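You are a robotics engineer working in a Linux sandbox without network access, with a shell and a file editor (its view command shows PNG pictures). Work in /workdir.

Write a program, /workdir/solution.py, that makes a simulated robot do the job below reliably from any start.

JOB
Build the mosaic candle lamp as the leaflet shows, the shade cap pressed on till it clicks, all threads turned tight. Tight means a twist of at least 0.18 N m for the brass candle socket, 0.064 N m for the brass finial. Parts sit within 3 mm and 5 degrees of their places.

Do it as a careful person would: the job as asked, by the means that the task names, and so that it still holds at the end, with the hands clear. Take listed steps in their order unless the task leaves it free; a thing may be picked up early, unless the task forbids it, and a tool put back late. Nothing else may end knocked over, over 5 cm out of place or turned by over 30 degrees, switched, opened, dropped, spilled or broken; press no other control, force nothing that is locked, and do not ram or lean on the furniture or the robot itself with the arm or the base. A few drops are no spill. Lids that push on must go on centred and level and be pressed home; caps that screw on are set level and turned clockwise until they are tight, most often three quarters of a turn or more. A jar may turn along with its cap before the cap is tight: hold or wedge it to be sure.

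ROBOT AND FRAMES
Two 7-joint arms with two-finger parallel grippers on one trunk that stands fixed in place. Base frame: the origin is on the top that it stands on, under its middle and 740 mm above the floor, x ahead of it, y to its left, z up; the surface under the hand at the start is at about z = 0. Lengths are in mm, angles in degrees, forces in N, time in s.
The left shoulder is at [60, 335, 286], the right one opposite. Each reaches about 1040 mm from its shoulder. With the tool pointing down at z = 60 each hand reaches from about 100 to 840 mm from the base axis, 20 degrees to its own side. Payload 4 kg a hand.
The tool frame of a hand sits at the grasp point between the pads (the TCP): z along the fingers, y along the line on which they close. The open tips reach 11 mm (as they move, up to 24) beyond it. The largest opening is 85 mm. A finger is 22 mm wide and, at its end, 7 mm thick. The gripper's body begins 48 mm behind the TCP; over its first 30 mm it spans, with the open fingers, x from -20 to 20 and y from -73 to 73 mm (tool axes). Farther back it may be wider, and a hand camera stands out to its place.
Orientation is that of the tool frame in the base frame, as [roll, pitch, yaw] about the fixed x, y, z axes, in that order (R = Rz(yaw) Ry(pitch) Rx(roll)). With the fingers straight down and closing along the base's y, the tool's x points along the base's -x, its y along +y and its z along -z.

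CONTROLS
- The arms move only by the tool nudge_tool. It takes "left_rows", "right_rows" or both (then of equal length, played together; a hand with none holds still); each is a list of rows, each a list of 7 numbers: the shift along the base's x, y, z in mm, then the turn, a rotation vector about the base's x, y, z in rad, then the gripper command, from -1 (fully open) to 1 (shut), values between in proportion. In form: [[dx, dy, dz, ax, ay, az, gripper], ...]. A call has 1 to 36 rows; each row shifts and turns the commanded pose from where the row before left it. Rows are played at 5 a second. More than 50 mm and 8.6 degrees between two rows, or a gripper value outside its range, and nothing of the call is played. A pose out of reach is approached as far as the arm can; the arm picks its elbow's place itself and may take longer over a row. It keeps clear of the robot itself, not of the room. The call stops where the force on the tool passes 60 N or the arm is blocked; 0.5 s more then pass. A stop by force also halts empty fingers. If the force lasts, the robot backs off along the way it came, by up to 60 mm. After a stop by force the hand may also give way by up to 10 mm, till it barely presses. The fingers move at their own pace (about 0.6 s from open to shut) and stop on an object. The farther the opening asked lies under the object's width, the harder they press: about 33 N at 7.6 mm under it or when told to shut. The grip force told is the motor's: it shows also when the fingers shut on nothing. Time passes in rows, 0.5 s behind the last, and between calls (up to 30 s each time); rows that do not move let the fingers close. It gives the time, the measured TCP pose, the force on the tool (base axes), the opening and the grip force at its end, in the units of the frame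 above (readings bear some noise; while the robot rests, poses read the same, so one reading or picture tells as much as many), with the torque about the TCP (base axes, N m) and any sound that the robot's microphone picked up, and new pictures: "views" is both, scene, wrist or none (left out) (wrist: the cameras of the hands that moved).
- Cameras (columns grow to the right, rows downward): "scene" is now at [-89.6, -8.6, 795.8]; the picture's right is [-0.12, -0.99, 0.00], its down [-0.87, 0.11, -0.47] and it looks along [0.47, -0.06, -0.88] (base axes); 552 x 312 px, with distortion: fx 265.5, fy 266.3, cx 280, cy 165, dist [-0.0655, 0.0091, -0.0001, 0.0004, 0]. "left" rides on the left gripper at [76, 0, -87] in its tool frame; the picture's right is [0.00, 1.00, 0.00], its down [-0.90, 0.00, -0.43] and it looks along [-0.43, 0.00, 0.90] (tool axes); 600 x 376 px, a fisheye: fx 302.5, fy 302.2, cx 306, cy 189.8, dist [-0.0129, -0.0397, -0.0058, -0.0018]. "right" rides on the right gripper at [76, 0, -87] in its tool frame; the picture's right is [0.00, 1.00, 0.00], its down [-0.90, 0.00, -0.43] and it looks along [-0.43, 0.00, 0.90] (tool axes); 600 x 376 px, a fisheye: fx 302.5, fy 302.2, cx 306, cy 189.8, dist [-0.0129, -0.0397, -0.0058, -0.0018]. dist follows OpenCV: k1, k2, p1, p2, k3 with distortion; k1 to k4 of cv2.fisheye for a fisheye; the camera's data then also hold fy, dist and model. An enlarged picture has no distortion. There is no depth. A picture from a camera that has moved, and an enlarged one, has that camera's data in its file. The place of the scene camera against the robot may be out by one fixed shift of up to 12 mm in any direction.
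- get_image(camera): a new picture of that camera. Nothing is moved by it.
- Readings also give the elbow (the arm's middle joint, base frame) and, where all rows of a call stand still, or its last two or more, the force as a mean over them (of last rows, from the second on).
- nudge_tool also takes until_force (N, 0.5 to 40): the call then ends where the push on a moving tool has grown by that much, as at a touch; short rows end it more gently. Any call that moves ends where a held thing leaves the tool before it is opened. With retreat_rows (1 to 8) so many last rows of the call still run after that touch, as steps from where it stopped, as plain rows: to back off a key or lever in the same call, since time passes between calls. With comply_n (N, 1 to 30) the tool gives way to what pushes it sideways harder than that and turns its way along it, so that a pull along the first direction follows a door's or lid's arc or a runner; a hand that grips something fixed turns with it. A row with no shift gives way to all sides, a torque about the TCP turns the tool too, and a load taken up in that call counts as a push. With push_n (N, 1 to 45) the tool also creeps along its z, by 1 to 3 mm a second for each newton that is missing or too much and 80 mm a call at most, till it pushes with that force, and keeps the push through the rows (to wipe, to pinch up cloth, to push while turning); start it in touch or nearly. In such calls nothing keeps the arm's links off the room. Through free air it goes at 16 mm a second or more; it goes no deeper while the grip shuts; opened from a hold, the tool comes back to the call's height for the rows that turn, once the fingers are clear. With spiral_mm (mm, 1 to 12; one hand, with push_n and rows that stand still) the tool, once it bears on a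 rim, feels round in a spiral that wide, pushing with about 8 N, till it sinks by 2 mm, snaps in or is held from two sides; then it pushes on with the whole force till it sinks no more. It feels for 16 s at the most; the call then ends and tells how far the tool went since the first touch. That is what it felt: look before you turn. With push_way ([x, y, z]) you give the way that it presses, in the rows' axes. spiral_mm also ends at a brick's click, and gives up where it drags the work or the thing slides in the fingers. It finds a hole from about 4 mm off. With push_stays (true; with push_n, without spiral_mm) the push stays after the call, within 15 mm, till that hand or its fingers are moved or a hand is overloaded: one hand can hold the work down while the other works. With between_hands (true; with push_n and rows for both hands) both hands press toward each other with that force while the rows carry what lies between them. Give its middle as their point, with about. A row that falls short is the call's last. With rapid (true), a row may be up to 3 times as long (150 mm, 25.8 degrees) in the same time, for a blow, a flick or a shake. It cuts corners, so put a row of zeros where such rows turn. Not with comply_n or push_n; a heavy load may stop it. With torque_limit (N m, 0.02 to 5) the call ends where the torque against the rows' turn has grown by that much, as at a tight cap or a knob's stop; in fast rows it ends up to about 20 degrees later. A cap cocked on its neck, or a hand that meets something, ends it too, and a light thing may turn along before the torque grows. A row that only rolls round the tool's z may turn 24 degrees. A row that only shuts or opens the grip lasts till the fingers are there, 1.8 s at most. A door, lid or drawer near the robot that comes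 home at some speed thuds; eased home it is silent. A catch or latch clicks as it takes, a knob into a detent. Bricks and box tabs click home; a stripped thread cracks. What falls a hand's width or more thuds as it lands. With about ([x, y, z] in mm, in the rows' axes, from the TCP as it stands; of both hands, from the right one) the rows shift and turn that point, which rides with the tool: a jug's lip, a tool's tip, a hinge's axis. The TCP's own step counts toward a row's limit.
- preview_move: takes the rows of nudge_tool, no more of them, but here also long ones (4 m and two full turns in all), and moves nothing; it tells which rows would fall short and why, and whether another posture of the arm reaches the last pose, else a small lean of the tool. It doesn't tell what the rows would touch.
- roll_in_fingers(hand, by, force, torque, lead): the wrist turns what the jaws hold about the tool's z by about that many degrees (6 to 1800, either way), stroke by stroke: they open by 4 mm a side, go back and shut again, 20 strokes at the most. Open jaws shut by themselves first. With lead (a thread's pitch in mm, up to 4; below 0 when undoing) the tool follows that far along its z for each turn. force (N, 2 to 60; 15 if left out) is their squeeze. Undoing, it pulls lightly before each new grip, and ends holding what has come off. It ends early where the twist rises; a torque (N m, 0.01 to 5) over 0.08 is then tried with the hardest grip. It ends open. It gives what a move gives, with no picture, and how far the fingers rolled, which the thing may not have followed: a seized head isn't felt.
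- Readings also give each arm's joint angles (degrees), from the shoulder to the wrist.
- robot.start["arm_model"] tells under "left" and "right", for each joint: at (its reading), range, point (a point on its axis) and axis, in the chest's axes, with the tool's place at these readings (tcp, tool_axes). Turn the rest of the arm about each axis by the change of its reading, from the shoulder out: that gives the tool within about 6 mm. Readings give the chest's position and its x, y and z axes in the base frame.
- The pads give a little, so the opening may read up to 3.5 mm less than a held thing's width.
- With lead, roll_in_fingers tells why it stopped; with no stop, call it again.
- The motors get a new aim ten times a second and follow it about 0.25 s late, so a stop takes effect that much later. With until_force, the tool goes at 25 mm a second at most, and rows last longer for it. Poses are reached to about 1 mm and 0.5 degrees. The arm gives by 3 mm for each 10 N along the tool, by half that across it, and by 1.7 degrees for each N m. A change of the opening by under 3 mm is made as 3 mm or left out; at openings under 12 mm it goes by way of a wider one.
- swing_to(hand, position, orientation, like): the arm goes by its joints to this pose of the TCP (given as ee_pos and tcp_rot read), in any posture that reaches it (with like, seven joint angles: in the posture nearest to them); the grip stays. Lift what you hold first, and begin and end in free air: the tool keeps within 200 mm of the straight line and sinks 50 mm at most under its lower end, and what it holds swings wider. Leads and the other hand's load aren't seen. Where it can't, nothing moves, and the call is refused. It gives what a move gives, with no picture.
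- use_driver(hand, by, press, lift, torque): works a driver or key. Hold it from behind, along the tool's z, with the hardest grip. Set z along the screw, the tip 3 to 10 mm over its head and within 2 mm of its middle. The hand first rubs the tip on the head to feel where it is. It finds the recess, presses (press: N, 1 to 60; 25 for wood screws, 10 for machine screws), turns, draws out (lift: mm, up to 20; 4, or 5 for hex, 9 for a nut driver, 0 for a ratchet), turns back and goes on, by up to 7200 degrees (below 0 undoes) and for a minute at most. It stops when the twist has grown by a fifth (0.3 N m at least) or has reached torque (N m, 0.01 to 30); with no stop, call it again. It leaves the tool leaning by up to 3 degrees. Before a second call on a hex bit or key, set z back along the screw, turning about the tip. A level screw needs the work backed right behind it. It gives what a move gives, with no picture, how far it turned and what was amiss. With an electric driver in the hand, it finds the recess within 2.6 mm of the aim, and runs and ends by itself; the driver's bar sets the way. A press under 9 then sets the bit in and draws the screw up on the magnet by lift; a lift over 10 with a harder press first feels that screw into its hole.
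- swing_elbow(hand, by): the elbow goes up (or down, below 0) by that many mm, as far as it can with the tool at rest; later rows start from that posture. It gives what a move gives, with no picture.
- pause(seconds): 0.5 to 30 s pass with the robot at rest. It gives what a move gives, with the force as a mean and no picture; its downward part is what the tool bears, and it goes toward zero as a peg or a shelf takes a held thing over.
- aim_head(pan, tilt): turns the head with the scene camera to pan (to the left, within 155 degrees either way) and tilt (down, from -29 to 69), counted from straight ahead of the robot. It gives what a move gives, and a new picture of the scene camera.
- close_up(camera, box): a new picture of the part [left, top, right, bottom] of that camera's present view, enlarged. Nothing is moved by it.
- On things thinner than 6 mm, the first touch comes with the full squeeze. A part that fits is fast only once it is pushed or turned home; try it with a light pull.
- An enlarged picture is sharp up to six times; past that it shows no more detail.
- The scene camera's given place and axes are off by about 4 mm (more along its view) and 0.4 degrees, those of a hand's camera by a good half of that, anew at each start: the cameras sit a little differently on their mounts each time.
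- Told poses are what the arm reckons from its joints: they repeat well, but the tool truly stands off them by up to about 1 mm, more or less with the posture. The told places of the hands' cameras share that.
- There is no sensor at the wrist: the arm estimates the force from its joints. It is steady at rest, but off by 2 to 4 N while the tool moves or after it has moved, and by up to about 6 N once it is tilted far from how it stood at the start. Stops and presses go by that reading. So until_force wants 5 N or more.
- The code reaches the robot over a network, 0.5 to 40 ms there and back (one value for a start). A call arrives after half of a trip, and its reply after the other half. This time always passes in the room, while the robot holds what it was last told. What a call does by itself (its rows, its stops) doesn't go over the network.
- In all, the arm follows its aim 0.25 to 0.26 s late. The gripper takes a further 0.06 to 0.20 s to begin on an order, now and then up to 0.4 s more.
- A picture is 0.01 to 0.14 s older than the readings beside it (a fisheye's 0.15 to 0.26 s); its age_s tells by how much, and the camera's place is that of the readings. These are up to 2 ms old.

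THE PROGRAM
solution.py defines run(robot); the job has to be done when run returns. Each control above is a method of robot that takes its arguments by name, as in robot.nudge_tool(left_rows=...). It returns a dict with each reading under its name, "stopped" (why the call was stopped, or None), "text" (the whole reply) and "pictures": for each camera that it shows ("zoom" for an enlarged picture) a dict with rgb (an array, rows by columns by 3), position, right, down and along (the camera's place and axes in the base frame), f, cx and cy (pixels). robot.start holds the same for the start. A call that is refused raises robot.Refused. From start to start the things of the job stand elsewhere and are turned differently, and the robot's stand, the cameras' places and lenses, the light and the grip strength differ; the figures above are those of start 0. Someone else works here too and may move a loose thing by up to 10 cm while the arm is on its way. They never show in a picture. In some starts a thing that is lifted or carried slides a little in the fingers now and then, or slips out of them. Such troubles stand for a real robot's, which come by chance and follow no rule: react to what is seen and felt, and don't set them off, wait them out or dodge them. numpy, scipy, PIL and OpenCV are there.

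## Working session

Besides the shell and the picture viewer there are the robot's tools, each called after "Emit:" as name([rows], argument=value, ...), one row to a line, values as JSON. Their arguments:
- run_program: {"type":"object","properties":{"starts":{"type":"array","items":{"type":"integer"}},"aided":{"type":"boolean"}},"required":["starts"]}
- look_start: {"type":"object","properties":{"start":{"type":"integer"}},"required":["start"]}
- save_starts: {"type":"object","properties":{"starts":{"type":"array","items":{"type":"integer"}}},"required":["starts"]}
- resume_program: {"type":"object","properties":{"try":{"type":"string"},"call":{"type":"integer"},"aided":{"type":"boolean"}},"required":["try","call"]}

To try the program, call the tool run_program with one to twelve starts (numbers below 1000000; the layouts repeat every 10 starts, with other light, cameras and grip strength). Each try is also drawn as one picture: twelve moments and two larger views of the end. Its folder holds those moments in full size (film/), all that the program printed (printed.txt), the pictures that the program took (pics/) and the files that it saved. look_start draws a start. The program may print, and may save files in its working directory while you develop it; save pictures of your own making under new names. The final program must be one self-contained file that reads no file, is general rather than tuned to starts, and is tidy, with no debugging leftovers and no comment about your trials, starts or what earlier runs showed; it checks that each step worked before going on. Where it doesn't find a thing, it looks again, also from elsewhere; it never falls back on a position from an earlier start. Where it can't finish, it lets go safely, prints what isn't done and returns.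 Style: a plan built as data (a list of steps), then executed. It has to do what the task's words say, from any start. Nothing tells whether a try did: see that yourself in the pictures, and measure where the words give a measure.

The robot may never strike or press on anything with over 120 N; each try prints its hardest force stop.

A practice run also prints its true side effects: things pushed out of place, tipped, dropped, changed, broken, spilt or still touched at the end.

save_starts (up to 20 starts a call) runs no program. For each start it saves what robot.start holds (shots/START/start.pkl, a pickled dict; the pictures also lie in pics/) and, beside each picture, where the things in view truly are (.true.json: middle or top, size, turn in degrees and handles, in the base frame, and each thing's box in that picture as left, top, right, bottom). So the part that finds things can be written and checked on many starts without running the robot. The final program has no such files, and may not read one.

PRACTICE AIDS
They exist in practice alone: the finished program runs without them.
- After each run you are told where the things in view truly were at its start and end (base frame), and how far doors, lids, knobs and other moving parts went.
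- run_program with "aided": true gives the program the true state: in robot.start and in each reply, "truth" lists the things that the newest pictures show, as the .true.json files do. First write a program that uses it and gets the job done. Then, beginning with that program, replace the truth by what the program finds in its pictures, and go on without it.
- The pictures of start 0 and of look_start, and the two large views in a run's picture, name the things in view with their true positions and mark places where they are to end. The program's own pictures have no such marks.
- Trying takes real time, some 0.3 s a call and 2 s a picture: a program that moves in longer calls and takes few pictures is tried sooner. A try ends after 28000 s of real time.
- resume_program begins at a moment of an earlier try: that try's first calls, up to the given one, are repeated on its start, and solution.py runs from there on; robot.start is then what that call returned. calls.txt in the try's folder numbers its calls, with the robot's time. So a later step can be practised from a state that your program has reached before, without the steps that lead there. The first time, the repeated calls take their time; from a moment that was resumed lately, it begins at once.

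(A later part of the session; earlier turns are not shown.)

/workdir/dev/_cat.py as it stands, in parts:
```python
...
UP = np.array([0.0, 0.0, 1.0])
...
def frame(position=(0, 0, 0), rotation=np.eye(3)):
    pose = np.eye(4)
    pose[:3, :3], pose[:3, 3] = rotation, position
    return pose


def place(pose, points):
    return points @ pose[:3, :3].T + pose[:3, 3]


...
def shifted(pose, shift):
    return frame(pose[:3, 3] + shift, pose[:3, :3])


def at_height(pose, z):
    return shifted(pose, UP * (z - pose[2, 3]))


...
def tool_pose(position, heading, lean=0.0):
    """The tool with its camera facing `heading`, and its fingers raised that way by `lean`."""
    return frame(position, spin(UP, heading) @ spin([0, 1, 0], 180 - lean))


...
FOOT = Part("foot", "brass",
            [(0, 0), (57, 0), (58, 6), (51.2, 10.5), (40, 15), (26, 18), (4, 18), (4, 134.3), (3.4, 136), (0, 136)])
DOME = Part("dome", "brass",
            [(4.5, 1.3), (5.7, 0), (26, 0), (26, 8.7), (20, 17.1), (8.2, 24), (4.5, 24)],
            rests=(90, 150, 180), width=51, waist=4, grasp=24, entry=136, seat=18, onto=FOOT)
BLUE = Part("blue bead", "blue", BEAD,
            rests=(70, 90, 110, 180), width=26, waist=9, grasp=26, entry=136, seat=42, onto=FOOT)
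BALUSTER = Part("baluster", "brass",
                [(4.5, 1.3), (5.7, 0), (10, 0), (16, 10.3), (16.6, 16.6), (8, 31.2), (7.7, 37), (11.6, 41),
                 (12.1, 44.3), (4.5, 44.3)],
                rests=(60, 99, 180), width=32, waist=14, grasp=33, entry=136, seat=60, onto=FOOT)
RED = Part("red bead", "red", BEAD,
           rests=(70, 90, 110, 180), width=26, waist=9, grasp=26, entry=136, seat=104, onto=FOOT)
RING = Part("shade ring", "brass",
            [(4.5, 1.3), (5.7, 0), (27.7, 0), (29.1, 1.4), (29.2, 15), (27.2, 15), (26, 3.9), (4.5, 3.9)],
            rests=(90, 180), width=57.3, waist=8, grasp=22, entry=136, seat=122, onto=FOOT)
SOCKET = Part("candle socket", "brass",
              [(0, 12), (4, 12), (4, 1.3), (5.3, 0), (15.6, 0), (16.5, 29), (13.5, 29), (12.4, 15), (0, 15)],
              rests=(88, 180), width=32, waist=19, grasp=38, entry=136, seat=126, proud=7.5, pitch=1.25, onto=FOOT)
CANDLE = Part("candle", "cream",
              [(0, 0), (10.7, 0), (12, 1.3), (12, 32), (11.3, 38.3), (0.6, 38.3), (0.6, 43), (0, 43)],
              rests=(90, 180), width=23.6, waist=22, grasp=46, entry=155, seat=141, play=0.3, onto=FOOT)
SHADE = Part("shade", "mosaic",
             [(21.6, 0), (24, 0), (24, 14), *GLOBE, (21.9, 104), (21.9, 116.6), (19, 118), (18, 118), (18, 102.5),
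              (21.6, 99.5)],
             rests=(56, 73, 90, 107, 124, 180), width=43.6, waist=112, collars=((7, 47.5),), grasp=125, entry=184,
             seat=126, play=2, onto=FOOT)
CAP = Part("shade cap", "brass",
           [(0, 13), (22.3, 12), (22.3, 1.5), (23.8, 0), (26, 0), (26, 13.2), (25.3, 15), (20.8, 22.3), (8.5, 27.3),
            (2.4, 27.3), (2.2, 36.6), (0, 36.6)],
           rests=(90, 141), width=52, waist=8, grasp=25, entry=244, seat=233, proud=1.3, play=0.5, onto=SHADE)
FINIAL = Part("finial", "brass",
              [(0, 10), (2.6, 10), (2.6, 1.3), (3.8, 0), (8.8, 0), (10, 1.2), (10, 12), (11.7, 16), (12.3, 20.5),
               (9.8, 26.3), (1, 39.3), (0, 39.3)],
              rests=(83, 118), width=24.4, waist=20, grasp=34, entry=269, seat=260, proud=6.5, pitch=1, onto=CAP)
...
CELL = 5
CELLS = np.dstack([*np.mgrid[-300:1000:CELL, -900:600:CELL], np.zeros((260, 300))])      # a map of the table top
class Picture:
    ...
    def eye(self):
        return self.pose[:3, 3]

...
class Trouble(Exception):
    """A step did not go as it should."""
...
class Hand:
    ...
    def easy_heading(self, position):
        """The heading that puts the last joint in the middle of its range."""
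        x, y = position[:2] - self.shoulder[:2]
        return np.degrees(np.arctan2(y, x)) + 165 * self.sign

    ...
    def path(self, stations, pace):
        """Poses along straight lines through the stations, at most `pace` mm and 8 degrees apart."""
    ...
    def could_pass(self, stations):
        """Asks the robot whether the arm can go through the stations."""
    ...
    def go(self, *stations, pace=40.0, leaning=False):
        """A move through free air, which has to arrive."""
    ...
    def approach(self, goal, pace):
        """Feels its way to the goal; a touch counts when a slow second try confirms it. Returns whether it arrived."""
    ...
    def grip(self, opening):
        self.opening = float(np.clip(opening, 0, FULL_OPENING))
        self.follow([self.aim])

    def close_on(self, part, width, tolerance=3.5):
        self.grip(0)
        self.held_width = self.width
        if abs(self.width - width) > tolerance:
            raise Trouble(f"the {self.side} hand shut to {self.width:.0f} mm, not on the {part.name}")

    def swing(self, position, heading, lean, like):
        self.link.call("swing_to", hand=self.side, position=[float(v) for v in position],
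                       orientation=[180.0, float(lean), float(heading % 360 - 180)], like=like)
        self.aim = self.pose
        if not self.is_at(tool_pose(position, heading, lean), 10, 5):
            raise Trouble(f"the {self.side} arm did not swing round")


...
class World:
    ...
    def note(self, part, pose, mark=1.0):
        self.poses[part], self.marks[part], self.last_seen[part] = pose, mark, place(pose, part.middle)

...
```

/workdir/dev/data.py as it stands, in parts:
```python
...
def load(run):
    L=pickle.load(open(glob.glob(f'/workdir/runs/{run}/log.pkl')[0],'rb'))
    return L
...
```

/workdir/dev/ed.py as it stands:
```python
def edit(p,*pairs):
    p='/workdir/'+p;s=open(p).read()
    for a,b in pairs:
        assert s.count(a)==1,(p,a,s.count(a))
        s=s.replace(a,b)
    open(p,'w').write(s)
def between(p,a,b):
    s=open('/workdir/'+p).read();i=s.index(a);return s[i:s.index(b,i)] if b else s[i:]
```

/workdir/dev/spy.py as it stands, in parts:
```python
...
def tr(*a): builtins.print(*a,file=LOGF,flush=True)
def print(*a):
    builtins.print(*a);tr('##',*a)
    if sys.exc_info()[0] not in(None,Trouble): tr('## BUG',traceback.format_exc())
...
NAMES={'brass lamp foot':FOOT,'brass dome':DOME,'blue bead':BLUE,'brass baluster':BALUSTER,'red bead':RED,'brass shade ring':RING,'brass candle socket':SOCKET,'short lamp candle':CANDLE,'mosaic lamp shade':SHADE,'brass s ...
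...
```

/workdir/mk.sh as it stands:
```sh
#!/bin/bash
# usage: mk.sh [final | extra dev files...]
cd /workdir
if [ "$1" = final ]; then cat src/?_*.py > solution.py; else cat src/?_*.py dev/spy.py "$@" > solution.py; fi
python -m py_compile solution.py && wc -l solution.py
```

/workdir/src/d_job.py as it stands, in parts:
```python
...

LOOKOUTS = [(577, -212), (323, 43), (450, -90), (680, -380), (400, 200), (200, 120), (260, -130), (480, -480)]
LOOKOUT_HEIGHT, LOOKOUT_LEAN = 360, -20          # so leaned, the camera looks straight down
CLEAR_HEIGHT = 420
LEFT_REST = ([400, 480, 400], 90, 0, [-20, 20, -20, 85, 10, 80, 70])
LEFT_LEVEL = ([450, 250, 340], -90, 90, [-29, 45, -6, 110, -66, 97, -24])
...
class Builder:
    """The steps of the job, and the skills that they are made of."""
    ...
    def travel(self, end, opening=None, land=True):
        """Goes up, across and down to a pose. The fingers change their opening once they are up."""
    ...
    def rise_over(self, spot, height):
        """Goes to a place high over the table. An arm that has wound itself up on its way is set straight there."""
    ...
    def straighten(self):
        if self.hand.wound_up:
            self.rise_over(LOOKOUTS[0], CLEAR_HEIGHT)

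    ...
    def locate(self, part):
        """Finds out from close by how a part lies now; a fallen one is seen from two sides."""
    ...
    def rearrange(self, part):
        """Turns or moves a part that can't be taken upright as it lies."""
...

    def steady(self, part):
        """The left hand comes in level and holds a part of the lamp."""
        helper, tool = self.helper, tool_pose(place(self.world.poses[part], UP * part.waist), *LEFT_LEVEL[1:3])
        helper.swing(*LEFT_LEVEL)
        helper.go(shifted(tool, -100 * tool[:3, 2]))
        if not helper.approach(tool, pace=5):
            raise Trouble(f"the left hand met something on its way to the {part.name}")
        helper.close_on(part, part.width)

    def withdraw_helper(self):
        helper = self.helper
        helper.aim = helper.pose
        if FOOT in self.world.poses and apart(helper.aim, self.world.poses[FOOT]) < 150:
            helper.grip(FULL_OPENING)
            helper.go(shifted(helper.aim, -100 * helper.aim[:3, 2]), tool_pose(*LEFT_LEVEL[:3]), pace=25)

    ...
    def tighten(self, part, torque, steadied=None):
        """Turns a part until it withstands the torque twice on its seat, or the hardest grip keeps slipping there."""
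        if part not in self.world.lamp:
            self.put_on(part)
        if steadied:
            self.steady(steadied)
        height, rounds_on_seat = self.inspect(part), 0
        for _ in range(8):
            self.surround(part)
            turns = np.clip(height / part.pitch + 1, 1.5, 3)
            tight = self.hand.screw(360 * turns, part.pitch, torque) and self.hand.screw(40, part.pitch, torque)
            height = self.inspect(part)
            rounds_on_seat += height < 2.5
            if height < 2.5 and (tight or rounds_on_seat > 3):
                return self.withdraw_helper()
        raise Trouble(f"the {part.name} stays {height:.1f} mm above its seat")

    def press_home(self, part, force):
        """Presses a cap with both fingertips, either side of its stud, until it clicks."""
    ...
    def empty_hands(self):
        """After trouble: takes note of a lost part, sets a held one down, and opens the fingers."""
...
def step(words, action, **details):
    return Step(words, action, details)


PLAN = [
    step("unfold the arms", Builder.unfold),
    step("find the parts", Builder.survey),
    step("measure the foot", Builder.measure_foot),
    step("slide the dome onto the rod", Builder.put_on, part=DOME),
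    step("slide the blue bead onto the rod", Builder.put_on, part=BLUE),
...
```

```bash
cd /workdir/dev && python - <<'E'
from ed import *
edit('src/d_job.py',
(between('src/d_job.py','    def steady(','    def withdraw_helper'),'''    def steady(self, part):
        """The left hand comes in level and holds a part of the lamp."""
        helper, point = self.helper, place(self.world.poses[part], UP * part.waist)
        helper.swing(*LEFT_LEVEL)
        for heading in (-90, -110, -130, -70):
            tool = tool_pose(point, heading, 90)
            before = shifted(tool, -100 * tool[:3, 2])
            if helper.could_pass([before, tool]):
                helper.go(before)
                if not helper.approach(tool, pace=5):
                    raise Trouble(f"the left hand met something on its way to the {part.name}")
                return helper.close_on(part, part.width)
        raise Trouble(f"the left hand can't get at the {part.name}")

'''))
E
cat > place.py <<'E'

# puts things at awkward places first
MOVES={(338,-59):[(FINIAL,(150,-150)),(RING,(470,300)),(FOOT,(245,0)),(BALUSTER,(810,-250))],
       (443,-73):[(SHADE,(130,-190)),(DOME,(800,-140)),(SOCKET,(400,330)),(CAP,(800,-400))],
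       (464,-200):[(BLUE,(560,260)),(CANDLE,(800,-300)),(FINIAL,(200,-60)),(FOOT,(540,-130))],
       (389,-84):[(SHADE,(40,130)),(SOCKET,(330,330)),(RED,(810,-200)),(FOOT,(300,-130))]}
def scatter(b):
    key=min(MOVES,key=lambda k:np.linalg.norm(np.subtract(k,T['brass lamp foot']['centre'][:2])))
    todo=G.setdefault('todo',list(MOVES[key]))
    while todo:
        part,xy=todo.pop(0);spot=np.r_[xy,0.];i,j=((spot[:2]-CELLS[0,0,:2])/CELL).astype(int)
        if part is FOOT:
            p=b.world.poses[FOOT][:3,3];t=tool_pose(p+UP*115,b.hand.easy_heading(p));b.travel(t,40);b.hand.grip(0)
            e=frame(spot+UP*115,t[:3,:3]);b.hand.go(shifted(t,UP*130),shifted(e,UP*130),shifted(e,UP*5),pace=15);b.hand.approach(e,2);b.hand.grip(40);b.hand.go(shifted(e,UP*60))
            b.world.note(FOOT,frame(spot));continue
        b.locate(part);b.planner.places_for=lambda *a:spot[None]
        try: b.rearrange(part)
        except Trouble as t: print('scatter',part.name,t);b.empty_hands()
        finally: del b.planner.places_for
        b.straighten()
    b.world.poses.clear();b.world.marks.clear();b.world.last_seen.clear();b.world.lamp.clear()
    b.hand.go(at_height(b.hand.aim,300));b.rise_over(LOOKOUTS[0],360);b.eyes.mount=np.eye(4)
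    for n,p in NAMES.items(): tr('PLACED',n,T[n]['centre'],T[n]['tilt'])
PLAN[3:3]=[step('scatter',scatter),step('find the parts again',Builder.survey),step('measure the foot again',Builder.measure_foot)]
E
cd .. && ./mk.sh dev/place.py && python - <<'E'
import pickle,numpy as np,cv2,sys
sys.path.insert(0,'dev')
ims=[]
M={'029_start1032':[(150,-150),(470,300),(245,0),(810,-250)],'029_start1033':[(130,-190),(800,-140),(400,330),(800,-400)],'029_start1038':[(560,260),(800,-300),(200,-60),(540,-130)],'029_start1035':[(40,130),(330,330),(810,-200),(300,-130)]}
for r,pts in M.items():
    S=pickle.load(open(f'runs/{r}/states.pkl','rb'));b=S[list(S)[-1]]['bare'];im=np.dstack([np.uint8(b)*120]*3).copy()
    for n,p in S['measure the foot']['poses'].items(): cv2.circle(im,(int((p[1,3]+900)/5),int((p[0,3]+300)/5)),3,(0,255,255),-1)
    for x,y in pts: cv2.circle(im,(int((y+900)/5),int((x+300)/5)),3,(0,0,255),-1)
    ims.append(im[::-1,::-1])
cv2.imwrite('pics/v1.png',np.hstack(ims))
E
```

```text
1744 solution.py
```

View /workdir/pics/v1.png

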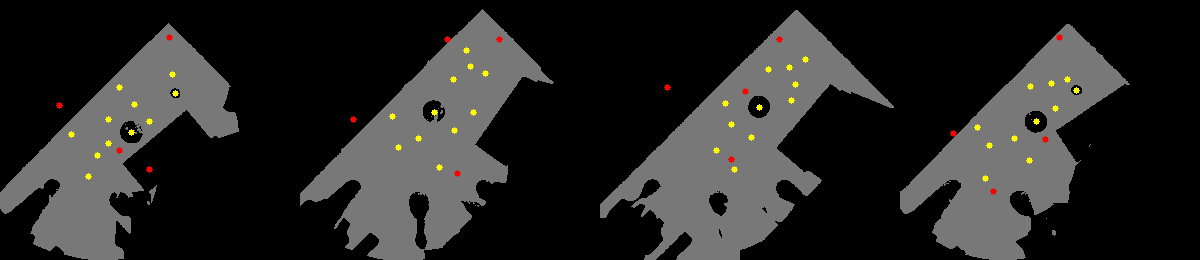

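```bash
cd /workdir && python - <<'E'
import re
s=open('dev/place.py').read()
i=s.index('MOVES=');j=s.index('def scatter')
s=s[:i]+'''MOVES={(338,-59):[(FINIAL,(470,-170)),(FOOT,(250,10)),(BALUSTER,(800,-250))],
       (443,-73):[(SHADE,(130,-190)),(SOCKET,(290,300)),(CAP,(810,-370))],
       (464,-200):[(CANDLE,(810,-320)),(FINIAL,(210,-140)),(FOOT,(540,-130))],
       (389,-84):[(SHADE,(50,130)),(RED,(800,-220)),(FOOT,(290,-62))]}
'''+s[j:]
open('dev/place.py','w').write(s)
E
./mk.sh dev/place.py
```

```text
1744 solution.py
```

Emit:
run_program(starts=[1052,1053,1058,1055], aided=true)

```text
start 1052: the program ran to its end; ended at 150 s after 87 calls; force stops 0; side effects: none; picture: runs/033_start1052/film.png
truly, at the start (base frame, mm): brass lamp foot middle [338.0, -59.0, 68.0], turned 137.0 degrees; brass dome middle [480.0, -74.0, 12.0], turned 127.0 degrees; blue bead middle [223.0, 106.0, 9.0], turned 112.0 degrees; brass baluster middle [626.0, -266.0, 22.0], turned 137.0 degrees; red bead middle [561.0, -1.0, 9.0], turned 113.0 degrees; brass shade ring middle [404.0, 54.0, 8.0], turned 123.0 degrees; short lamp candle middle [393.0, -153.0, 19.0], turned 169.0 degrees; mosaic lamp shade middle [116.0, 151.0, 59.0], turned 166.0 degrees; brass candle socket middle [326.0, 237.0, 15.0], turned -76.0 degrees; brass shade cap middle [532.0, -280.0, 18.0], turned -6.0 degrees; brass finial middle [281.0, 53.0, 20.0], turned -44.0 degrees; leaflet middle [244.0, -235.0, 133.0], turned 130.0 degrees
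truly, at the end (base frame, mm): brass lamp foot middle [249.0, 8.0, 68.0], turned 138.0 degrees; brass dome middle [480.0, -74.0, 12.0], turned 127.0 degrees; blue bead middle [223.0, 106.0, 9.0], turned 112.0 degrees; brass baluster middle [799.0, -249.0, 22.0], turned 98.0 degrees; red bead middle [561.0, -1.0, 9.0], turned 113.0 degrees; brass shade ring middle [404.0, 54.0, 8.0], turned 123.0 degrees; short lamp candle middle [393.0, -153.0, 19.0], turned 169.0 degrees; mosaic lamp shade middle [116.0, 151.0, 59.0], turned 166.0 degrees; brass candle socket middle [326.0, 237.0, 15.0], turned -76.0 degrees; brass shade cap middle [532.0, -280.0, 18.0], turned -6.0 degrees; brass finial middle [470.0, -169.0, 20.0], turned 28.0 degrees
While trying to scatter: the right hand did not arrive: it fell short.
While trying to scatter: the right hand did not arrive: it fell short.
While trying to scatter: the right hand did not arrive: it fell short.
While trying to scatter: the right hand did not arrive: it fell short.
While trying to scatter: the right hand did not arrive: it fell short.
While trying to scatter: the right hand did not arrive: it fell short.
While trying to scatter: the right hand did not arrive: it fell short.
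While trying to scatter: the right hand did not arrive: it fell short.
While trying to scatter: the right hand did not arrive: it fell short.
While trying to scatter: the right hand did not arrive: it fell short.
Not done: scatter; find the parts again; measure the foot again; slide the dome onto the rod; slide the blue bead onto the rod; slide the baluster onto the rod; slide the red bead onto the rod; slide the shade ring onto the rod; start the candle socket on the rod; turn the candle socket tight; stand the candle in its socket; set the shade in its ring; set the cap on the shade; press the cap until it clicks; start the finial on the cap; turn the finial tight; check the lamp

start 1053: the program ran to its end; ended at 1145 s after 528 calls; force stops 0; side effects: none; picture: runs/033_start1053/film.png
truly, at the start (base frame, mm): brass lamp foot middle [443.0, -73.0, 68.0], turned 159.0 degrees; brass dome middle [675.0, -255.0, 12.0], turned 110.0 degrees; blue bead middle [424.0, 134.0, 9.0], turned 138.0 degrees; brass baluster middle [752.0, -234.0, 22.0], turned 119.0 degrees; red bead middle [606.0, -171.0, 9.0], turned 124.0 degrees; brass shade ring middle [311.0, 5.0, 8.0], turned 111.0 degrees; short lamp candle middle [443.0, -273.0, 19.0], turned 112.0 degrees; mosaic lamp shade middle [165.0, -98.0, 59.0], turned 112.0 degrees; brass candle socket middle [270.0, 102.0, 15.0], turned -51.0 degrees; brass shade cap middle [639.0, -329.0, 18.0], turned -51.0 degrees; brass finial middle [352.0, -176.0, 20.0], turned -26.0 degrees; leaflet middle [395.0, -476.0, 133.0], turned 145.0 degrees
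truly, at the end (base frame, mm): brass lamp foot middle [443.0, -73.0, 68.0], turned 158.0 degrees; brass dome middle [442.0, -73.0, 30.0], turned 135.0 degrees; blue bead middle [443.0, -73.0, 51.0], turned 122.0 degrees; brass baluster middle [442.0, -73.0, 82.0], turned 150.0 degrees; red bead middle [443.0, -72.0, 113.0], turned 141.0 degrees; brass shade ring middle [443.0, -73.0, 129.0], turned 85.0 degrees; short lamp candle middle [443.0, -73.0, 160.0], turned 137.0 degrees; mosaic lamp shade middle [444.0, -73.0, 185.0], turned 129.0 degrees; brass candle socket middle [443.0, -73.0, 140.0], turned 134.0 degrees; brass shade cap middle [444.0, -73.0, 251.0], turned 166.0 degrees; brass finial middle [444.0, -73.0, 280.0], turned -120.0 degrees
truly, parts that move: pide box lid flap turns from 90 (shut) to 0 (open) degrees: 0 at the start, 0 to 0 on the way, 0 at the end; pide box left lid wing turns from 90 (shut) to 0 (open) degrees: 0 at the start, 0 to 0 on the way, 0 at the end
The lamp is built.

start 1058: the program ran to its end; ended at 1040 s after 486 calls; force stops 0; side effects: none; picture: runs/033_start1058/film.png
truly, at the start (base frame, mm): brass lamp foot middle [464.0, -201.0, 68.0], turned 133.0 degrees; brass dome middle [661.0, -353.0, 12.0], turned 134.0 degrees; blue bead middle [486.0, -30.0, 9.0], turned 102.0 degrees; brass baluster middle [496.0, -362.0, 22.0], turned 124.0 degrees; red bead middle [652.0, -248.0, 9.0], turned 135.0 degrees; brass shade ring middle [377.0, -60.0, 8.0], turned 162.0 degrees; short lamp candle middle [580.0, -384.0, 19.0], turned 103.0 degrees; mosaic lamp shade middle [151.0, -74.0, 59.0], turned 138.0 degrees; brass candle socket middle [249.0, 16.0, 15.0], turned -9.0 degrees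; brass shade cap middle [705.0, -433.0, 18.0], turned -24.0 degrees; brass finial middle [314.0, -160.0, 20.0], turned -9.0 degrees; leaflet middle [358.0, -492.0, 133.0], turned 140.0 degrees
truly, at the end (base frame, mm): brass lamp foot middle [541.0, -130.0, 68.0], turned 135.0 degrees; brass dome middle [540.0, -130.0, 30.0], turned 155.0 degrees; blue bead middle [541.0, -130.0, 51.0], turned 89.0 degrees; brass baluster middle [540.0, -131.0, 82.0], turned 146.0 degrees; red bead middle [540.0, -131.0, 113.0], turned 149.0 degrees; brass shade ring middle [540.0, -130.0, 129.0], turned 144.0 degrees; short lamp candle middle [541.0, -130.0, 160.0], turned -151.0 degrees; mosaic lamp shade middle [541.0, -131.0, 185.0], turned 83.0 degrees; brass candle socket middle [541.0, -130.0, 140.0], turned -60.0 degrees; brass shade cap middle [541.0, -131.0, 251.0], turned 0.0 degrees; brass finial middle [541.0, -131.0, 280.0], turned 21.0 degrees
While trying to measure the foot: the pictures of the foot do not agree.
The lamp is built.

start 1055: the program ran to its end; ended at 1035 s after 479 calls; force stops 0; side effects: none; picture: runs/033_start1055/film.png
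truly, at the start (base frame, mm): brass lamp foot middle [389.0, -84.0, 68.0], turned 165.0 degrees; brass dome middle [580.0, -160.0, 12.0], turned 161.0 degrees; blue bead middle [272.0, 152.0, 9.0], turned 116.0 degrees; brass baluster middle [599.0, -237.0, 22.0], turned 128.0 degrees; red bead middle [566.0, -52.0, 9.0], turned 132.0 degrees; brass shade ring middle [305.0, 28.0, 8.0], turned 157.0 degrees; short lamp candle middle [456.0, -175.0, 19.0], turned 140.0 degrees; mosaic lamp shade middle [103.0, 178.0, 59.0], turned 107.0 degrees; brass candle socket middle [360.0, 216.0, 15.0], turned -32.0 degrees; brass shade cap middle [545.0, -285.0, 18.0], turned -67.0 degrees; brass finial middle [196.0, -45.0, 20.0], turned -75.0 degrees; leaflet middle [381.0, -406.0, 133.0], turned 124.0 degrees
truly, at the end (base frame, mm): brass lamp foot middle [290.0, -64.0, 68.0], turned 165.0 degrees; brass dome middle [290.0, -64.0, 30.0], turned 165.0 degrees; blue bead middle [290.0, -64.0, 51.0], turned 101.0 degrees; brass baluster middle [290.0, -64.0, 82.0], turned 169.0 degrees; red bead middle [290.0, -63.0, 113.0], turned 23.0 degrees; brass shade ring middle [290.0, -63.0, 129.0], turned 150.0 degrees; short lamp candle middle [290.0, -64.0, 160.0], turned 167.0 degrees; mosaic lamp shade middle [291.0, -63.0, 185.0], turned -155.0 degrees; brass candle socket middle [290.0, -64.0, 140.0], turned -59.0 degrees; brass shade cap middle [291.0, -63.0, 251.0], turned -43.0 degrees; brass finial middle [291.0, -63.0, 280.0], turned 121.0 degrees; leaflet middle [381.0, -406.0, 133.0], turned 124.0 degrees
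truly, parts that move: pide box lid flap turns from 90 (shut) to 0 (open) degrees: 0 at the start, 0 to 0 on the way, 0 at the end
The lamp is built.
```

```bash
cd /workdir && sed -i 's/b.hand.go(at_height(b.hand.aim,300));b.rise_over/b.hand.go(b.planner.raised(b.hand.aim,300));b.rise_over/' dev/place.py && for s in 1053 1058 1055; do grep -h "PLACED" runs/033_start$s/trace.txt | awk '{printf "%s %s%s%s  ",$(NF-4),$(NF-3),$(NF-2),$NF}'; echo; awk '/STEP find the parts again/{f=1} f' runs/033_start$s/trace.txt | grep "let_go<set_down\|steady\|rise_over" | sed -E 's/F \[[^]]*\] Tz \S+//; s/ +/ /g' | cut -c1-150 | grep -v "travel<rise_over<look_out" ; done; ./mk.sh dev/place.py
```

```text
foot [443.0,-73.0,0  dome [675.0,-255.0,0  bead [424.0,134.0,0  baluster [752.0,-234.0,0  bead [606.0,-171.0,0  ring [311.0,5.0,0  socket [291.0,300.0,0  candle [443.0,-273.0,0  shade [129.0,-191.0,0  cap [639.0,-329.0,0  finial [352.0,-176.0,0  
 #148 304.3 r 12 [577.4, -211.7, 420.4] [180, -20, 28] w 85.3 0 q [51, 24, 69, 72, -36, 83, 41] el 667 travel<rise_over<straighten<locate 
 #149 308.0 r 0 [576.9, -212.3, 420.0] [180, -20, 28] w 85.3 0 q [11, 16, 3, 70, -8, 75, 21] el 690 swing<rise_over<straighten<locate<fetch< 
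 #382 763.6 r 1 [302.6, 59.3, 129.3] [180, -10, 164] w 59.6 0 q [63, 34, 18, 96, -23, 57, 129] el 632 grip<let_go<set_down<rearrange<fetch<put 
 #412 812.5 r 7 [576.9, -212.4, 420.2] [-180, -20, 28] w 85.3 0 q [48, 22, 62, 72, -32, 81, 38] el 674 travel<rise_over<straighten<locate 
 #413 815.9 r 0 [577.0, -212.0, 420.3] [-180, -20, 28] w 85.3 0 q [11, 16, 2, 70, -8, 75, 21] el 689 swing<rise_over<straighten<locate<fetch< 
 #426 840.6 r 1 [600.3, -301.8, 23.3] [-180, -10, 109] w 68.5 0 q [-11, 53, -16, 81, 4, 50, 108] el 537 grip<let_go<set_down<rearrange<fetch<put 
 #492 952.6 l 0 [449.9, 250.1, 340.0] [-94, 90, 177] w 85.3 0 q [-39, 42, -13, 105, -61, 100, -33] el 598 swing<steady<tighten<carry 
 #494 954.7 l 8 [442.9, 25.6, 241.2] [-102, 90, 168] w 85.3 0 q [-16, 54, -21, 118, -84, 74, -11] el 535 steady<tighten<carry 
 #495 959.5 l 21 [443.6, -74.0, 241.3] [118, 90, 27] w 85.3 0 q [-4, 56, -26, 116, -97, 67, -8] el 525 approach<steady<tighten<carry 
 #496 961.1 l 1 [443.3, -73.9, 241.4] [102, 90, 11] w 51.2 39 q [-5, 56, -26, 116, -97, 67, -8] el 525 grip<close_on<steady<tighten<carry 
 #528 1144.8 r 7 [577.4, -212.7, 419.6] [180, -20, 28] w 85.3 0 q [-5, 17, -20, 70, 1, 75, 15] el 688 travel<rise_over<stand_clear 
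foot [542.0,-216.0,0  dome [661.0,-353.0,0  bead [486.0,-30.0,0  baluster [496.0,-362.0,0  bead [652.0,-248.0,0  ring [377.0,-60.0,0  socket [249.0,16.0,0  candle [811.0,-322.0,0  shade [151.0,-74.0,0  cap [705.0,-433.0,0  finial [314.0,-160.0,0  
 #97 169.8 r 0 [322.8, 42.7, 360.1] [180, -20, 70] w 85.1 0 q [47, 6, -4, 93, -7, 62, 22] el 704 swing<rise_over<look_out_from<survey<car 
 #327 656.0 r 1 [570.8, -332.2, 33.8] [-180, -10, 106] w 39.2 0 q [-22, 52, -28, 88, 17, 48, 96] el 548 grip<let_go<set_down<rearrange<fetch<put 
 #450 849.5 l 0 [449.9, 250.5, 339.7] [157, 90, 67] w 85.1 0 q [-39, 42, -13, 104, -60, 100, -34] el 598 swing<steady<tighten<carry 
 #452 851.9 l 9 [540.3, -31.9, 241.8] [3, 90, -87] w 85.1 0 q [-8, 58, -22, 98, -86, 71, -25] el 507 steady<tighten<carry 
 #453 856.6 l 21 [539.7, -131.4, 241.7] [-171, 90, 99] w 85.1 0 q [2, 61, -26, 94, -94, 64, -24] el 495 approach<steady<tighten<carry 
 #454 858.2 l 1 [540.0, -131.1, 241.8] [-18, 90, -108] w 52.1 33 q [2, 61, -26, 94, -94, 64, -24] el 495 grip<close_on<steady<tighten<carry 
 #486 1039.5 r 5 [576.9, -212.5, 420.2] [180, -20, 29] w 85.1 0 q [-5, 17, -20, 70, 1, 74, 15] el 688 travel<rise_over<stand_clear 
foot [389.0,-84.0,0  dome [580.0,-160.0,0  bead [272.0,152.0,0  baluster [599.0,-237.0,0  bead [566.0,-52.0,0  ring [305.0,28.0,0  socket [360.0,216.0,0  candle [456.0,-175.0,0  shade [51.0,129.0,0  cap [545.0,-285.0,0  finial [196.0,-45.0,0  
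 #202 321.5 r 1 [482.2, -30.7, 26.8] [180, -10, 141] w 42.0 0 q [15, 53, -27, 87, 16, 48, 98] el 542 grip<let_go<set_down<rearrange<fetch<put 
 #414 773.5 r 1 [335.0, 117.7, 31.0] [180, -30, 164] w 41.3 0 q [40, 58, -8, 75, -22, 65, 132] el 508 grip<let_go<set_down<rearrange<fetch<put 
 #443 841.4 l 0 [449.8, 250.3, 340.2] [124, 90, 34] w 85.0 0 q [-39, 42, -13, 105, -61, 100, -33] el 598 swing<steady<tighten<carry 
 #445 845.4 l 9 [291.4, 37.8, 241.4] [105, 90, 15] w 85.0 0 q [-41, 72, -53, 145, -93, 38, 19] el 418 steady<tighten<carry 
 #446 850.3 l 22 [291.7, -63.6, 240.3] [-77, 90, -167] w 85.0 0 q [-21, 77, -60, 142, -126, 42, 44] el 386 approach<steady<tighten<carry 
 #447 851.9 l 1 [291.1, -63.2, 240.5] [71, 90, -19] w 52.1 33 q [-20, 77, -59, 143, -127, 43, 45] el 386 grip<close_on<steady<tighten<carry 
 #479 1034.5 r 10 [577.7, -212.9, 419.9] [-180, -20, 28] w 85.0 0 q [-3, 17, -18, 69, 0, 75, 15] el 687 travel<rise_over<stand_clear 
1744 solution.py
```

Emit:
run_program(starts=[1052], aided=true)

```text
start 1052: the program ran to its end; ended at 1044 s after 495 calls; force stops 0; side effects: none; picture: runs/034_start1052/film.png
truly, at the start (base frame, mm): brass lamp foot middle [338.0, -59.0, 68.0], turned 137.0 degrees; brass dome middle [480.0, -74.0, 12.0], turned 127.0 degrees; blue bead middle [223.0, 106.0, 9.0], turned 112.0 degrees; brass baluster middle [626.0, -266.0, 22.0], turned 137.0 degrees; red bead middle [561.0, -1.0, 9.0], turned 113.0 degrees; brass shade ring middle [404.0, 54.0, 8.0], turned 123.0 degrees; short lamp candle middle [393.0, -153.0, 19.0], turned 169.0 degrees; mosaic lamp shade middle [116.0, 151.0, 59.0], turned 166.0 degrees; brass candle socket middle [326.0, 237.0, 15.0], turned -76.0 degrees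; brass shade cap middle [532.0, -280.0, 18.0], turned -6.0 degrees; brass finial middle [281.0, 53.0, 20.0], turned -44.0 degrees; leaflet middle [244.0, -235.0, 133.0], turned 130.0 degrees
truly, at the end (base frame, mm): brass lamp foot middle [250.0, 8.0, 68.0], turned 138.0 degrees; brass dome middle [250.0, 8.0, 30.0], turned 150.0 degrees; blue bead middle [250.0, 9.0, 51.0], turned 82.0 degrees; brass baluster middle [250.0, 8.0, 82.0], turned 147.0 degrees; red bead middle [250.0, 8.0, 113.0], turned 140.0 degrees; brass shade ring middle [250.0, 9.0, 129.0], turned 135.0 degrees; short lamp candle middle [250.0, 9.0, 160.0], turned -159.0 degrees; mosaic lamp shade middle [250.0, 8.0, 185.0], turned 142.0 degrees; brass candle socket middle [250.0, 8.0, 140.0], turned -94.0 degrees; brass shade cap middle [250.0, 8.0, 251.0], turned 46.0 degrees; brass finial middle [250.0, 8.0, 280.0], turned 64.0 degrees
truly, parts that move: pide box lid flap turns from 90 (shut) to 0 (open) degrees: 0 at the start, 0 to 0 on the way, 0 at the end
While trying to slide the baluster onto the rod: the baluster slipped out of the fingers.
The lamp is built.
```

```bash
cd /workdir/dev && python - <<'E'
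from ed import *
edit('src/d_job.py',
('LOOKOUTS = [(577, -212), (323, 43),','LOOKOUTS = [(580, -210), (320, 40),'),
('''LEFT_REST = ([400, 480, 400]''','''# Postures: the TCP, the tool's heading and lean, and the joint angles to keep near.
LEFT_REST = ([400, 480, 400]'''),
('''            if height < 2.5 and (tight or rounds_on_seat > 3):
                return self.withdraw_helper()
''','''            if height < 2.5 and (tight or rounds_on_seat > 3):
                if not tight:
                    print(f"The {part.name} is turned home, but {torque} N m could not be felt on it.")
                return self.withdraw_helper()
'''))
E
cd .. && ./mk.sh final && awk 'length>120{print FILENAME": "FNR}' solution.py; python -m pyflakes solution.py 2>&1 | head; python - <<'E'
import ast,re
s=open('/workdir/solution.py').read();t=ast.parse(s)
names=[n.name for n in ast.walk(t) if isinstance(n,(ast.FunctionDef,ast.ClassDef))]+[x.id for n in t.body if isinstance(n,ast.Assign) for tt in n.targets for x in ast.walk(tt) if isinstance(x,ast.Name)]
print([n for n in names if len(re.findall(r'\b'+n+r'\b',s))<2])
print(re.findall(r'open\(|truth|pickle|imwrite',s))
E
```

```text
1636 solution.py
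python3.13: No module named pyflakes
['run']
[]
```

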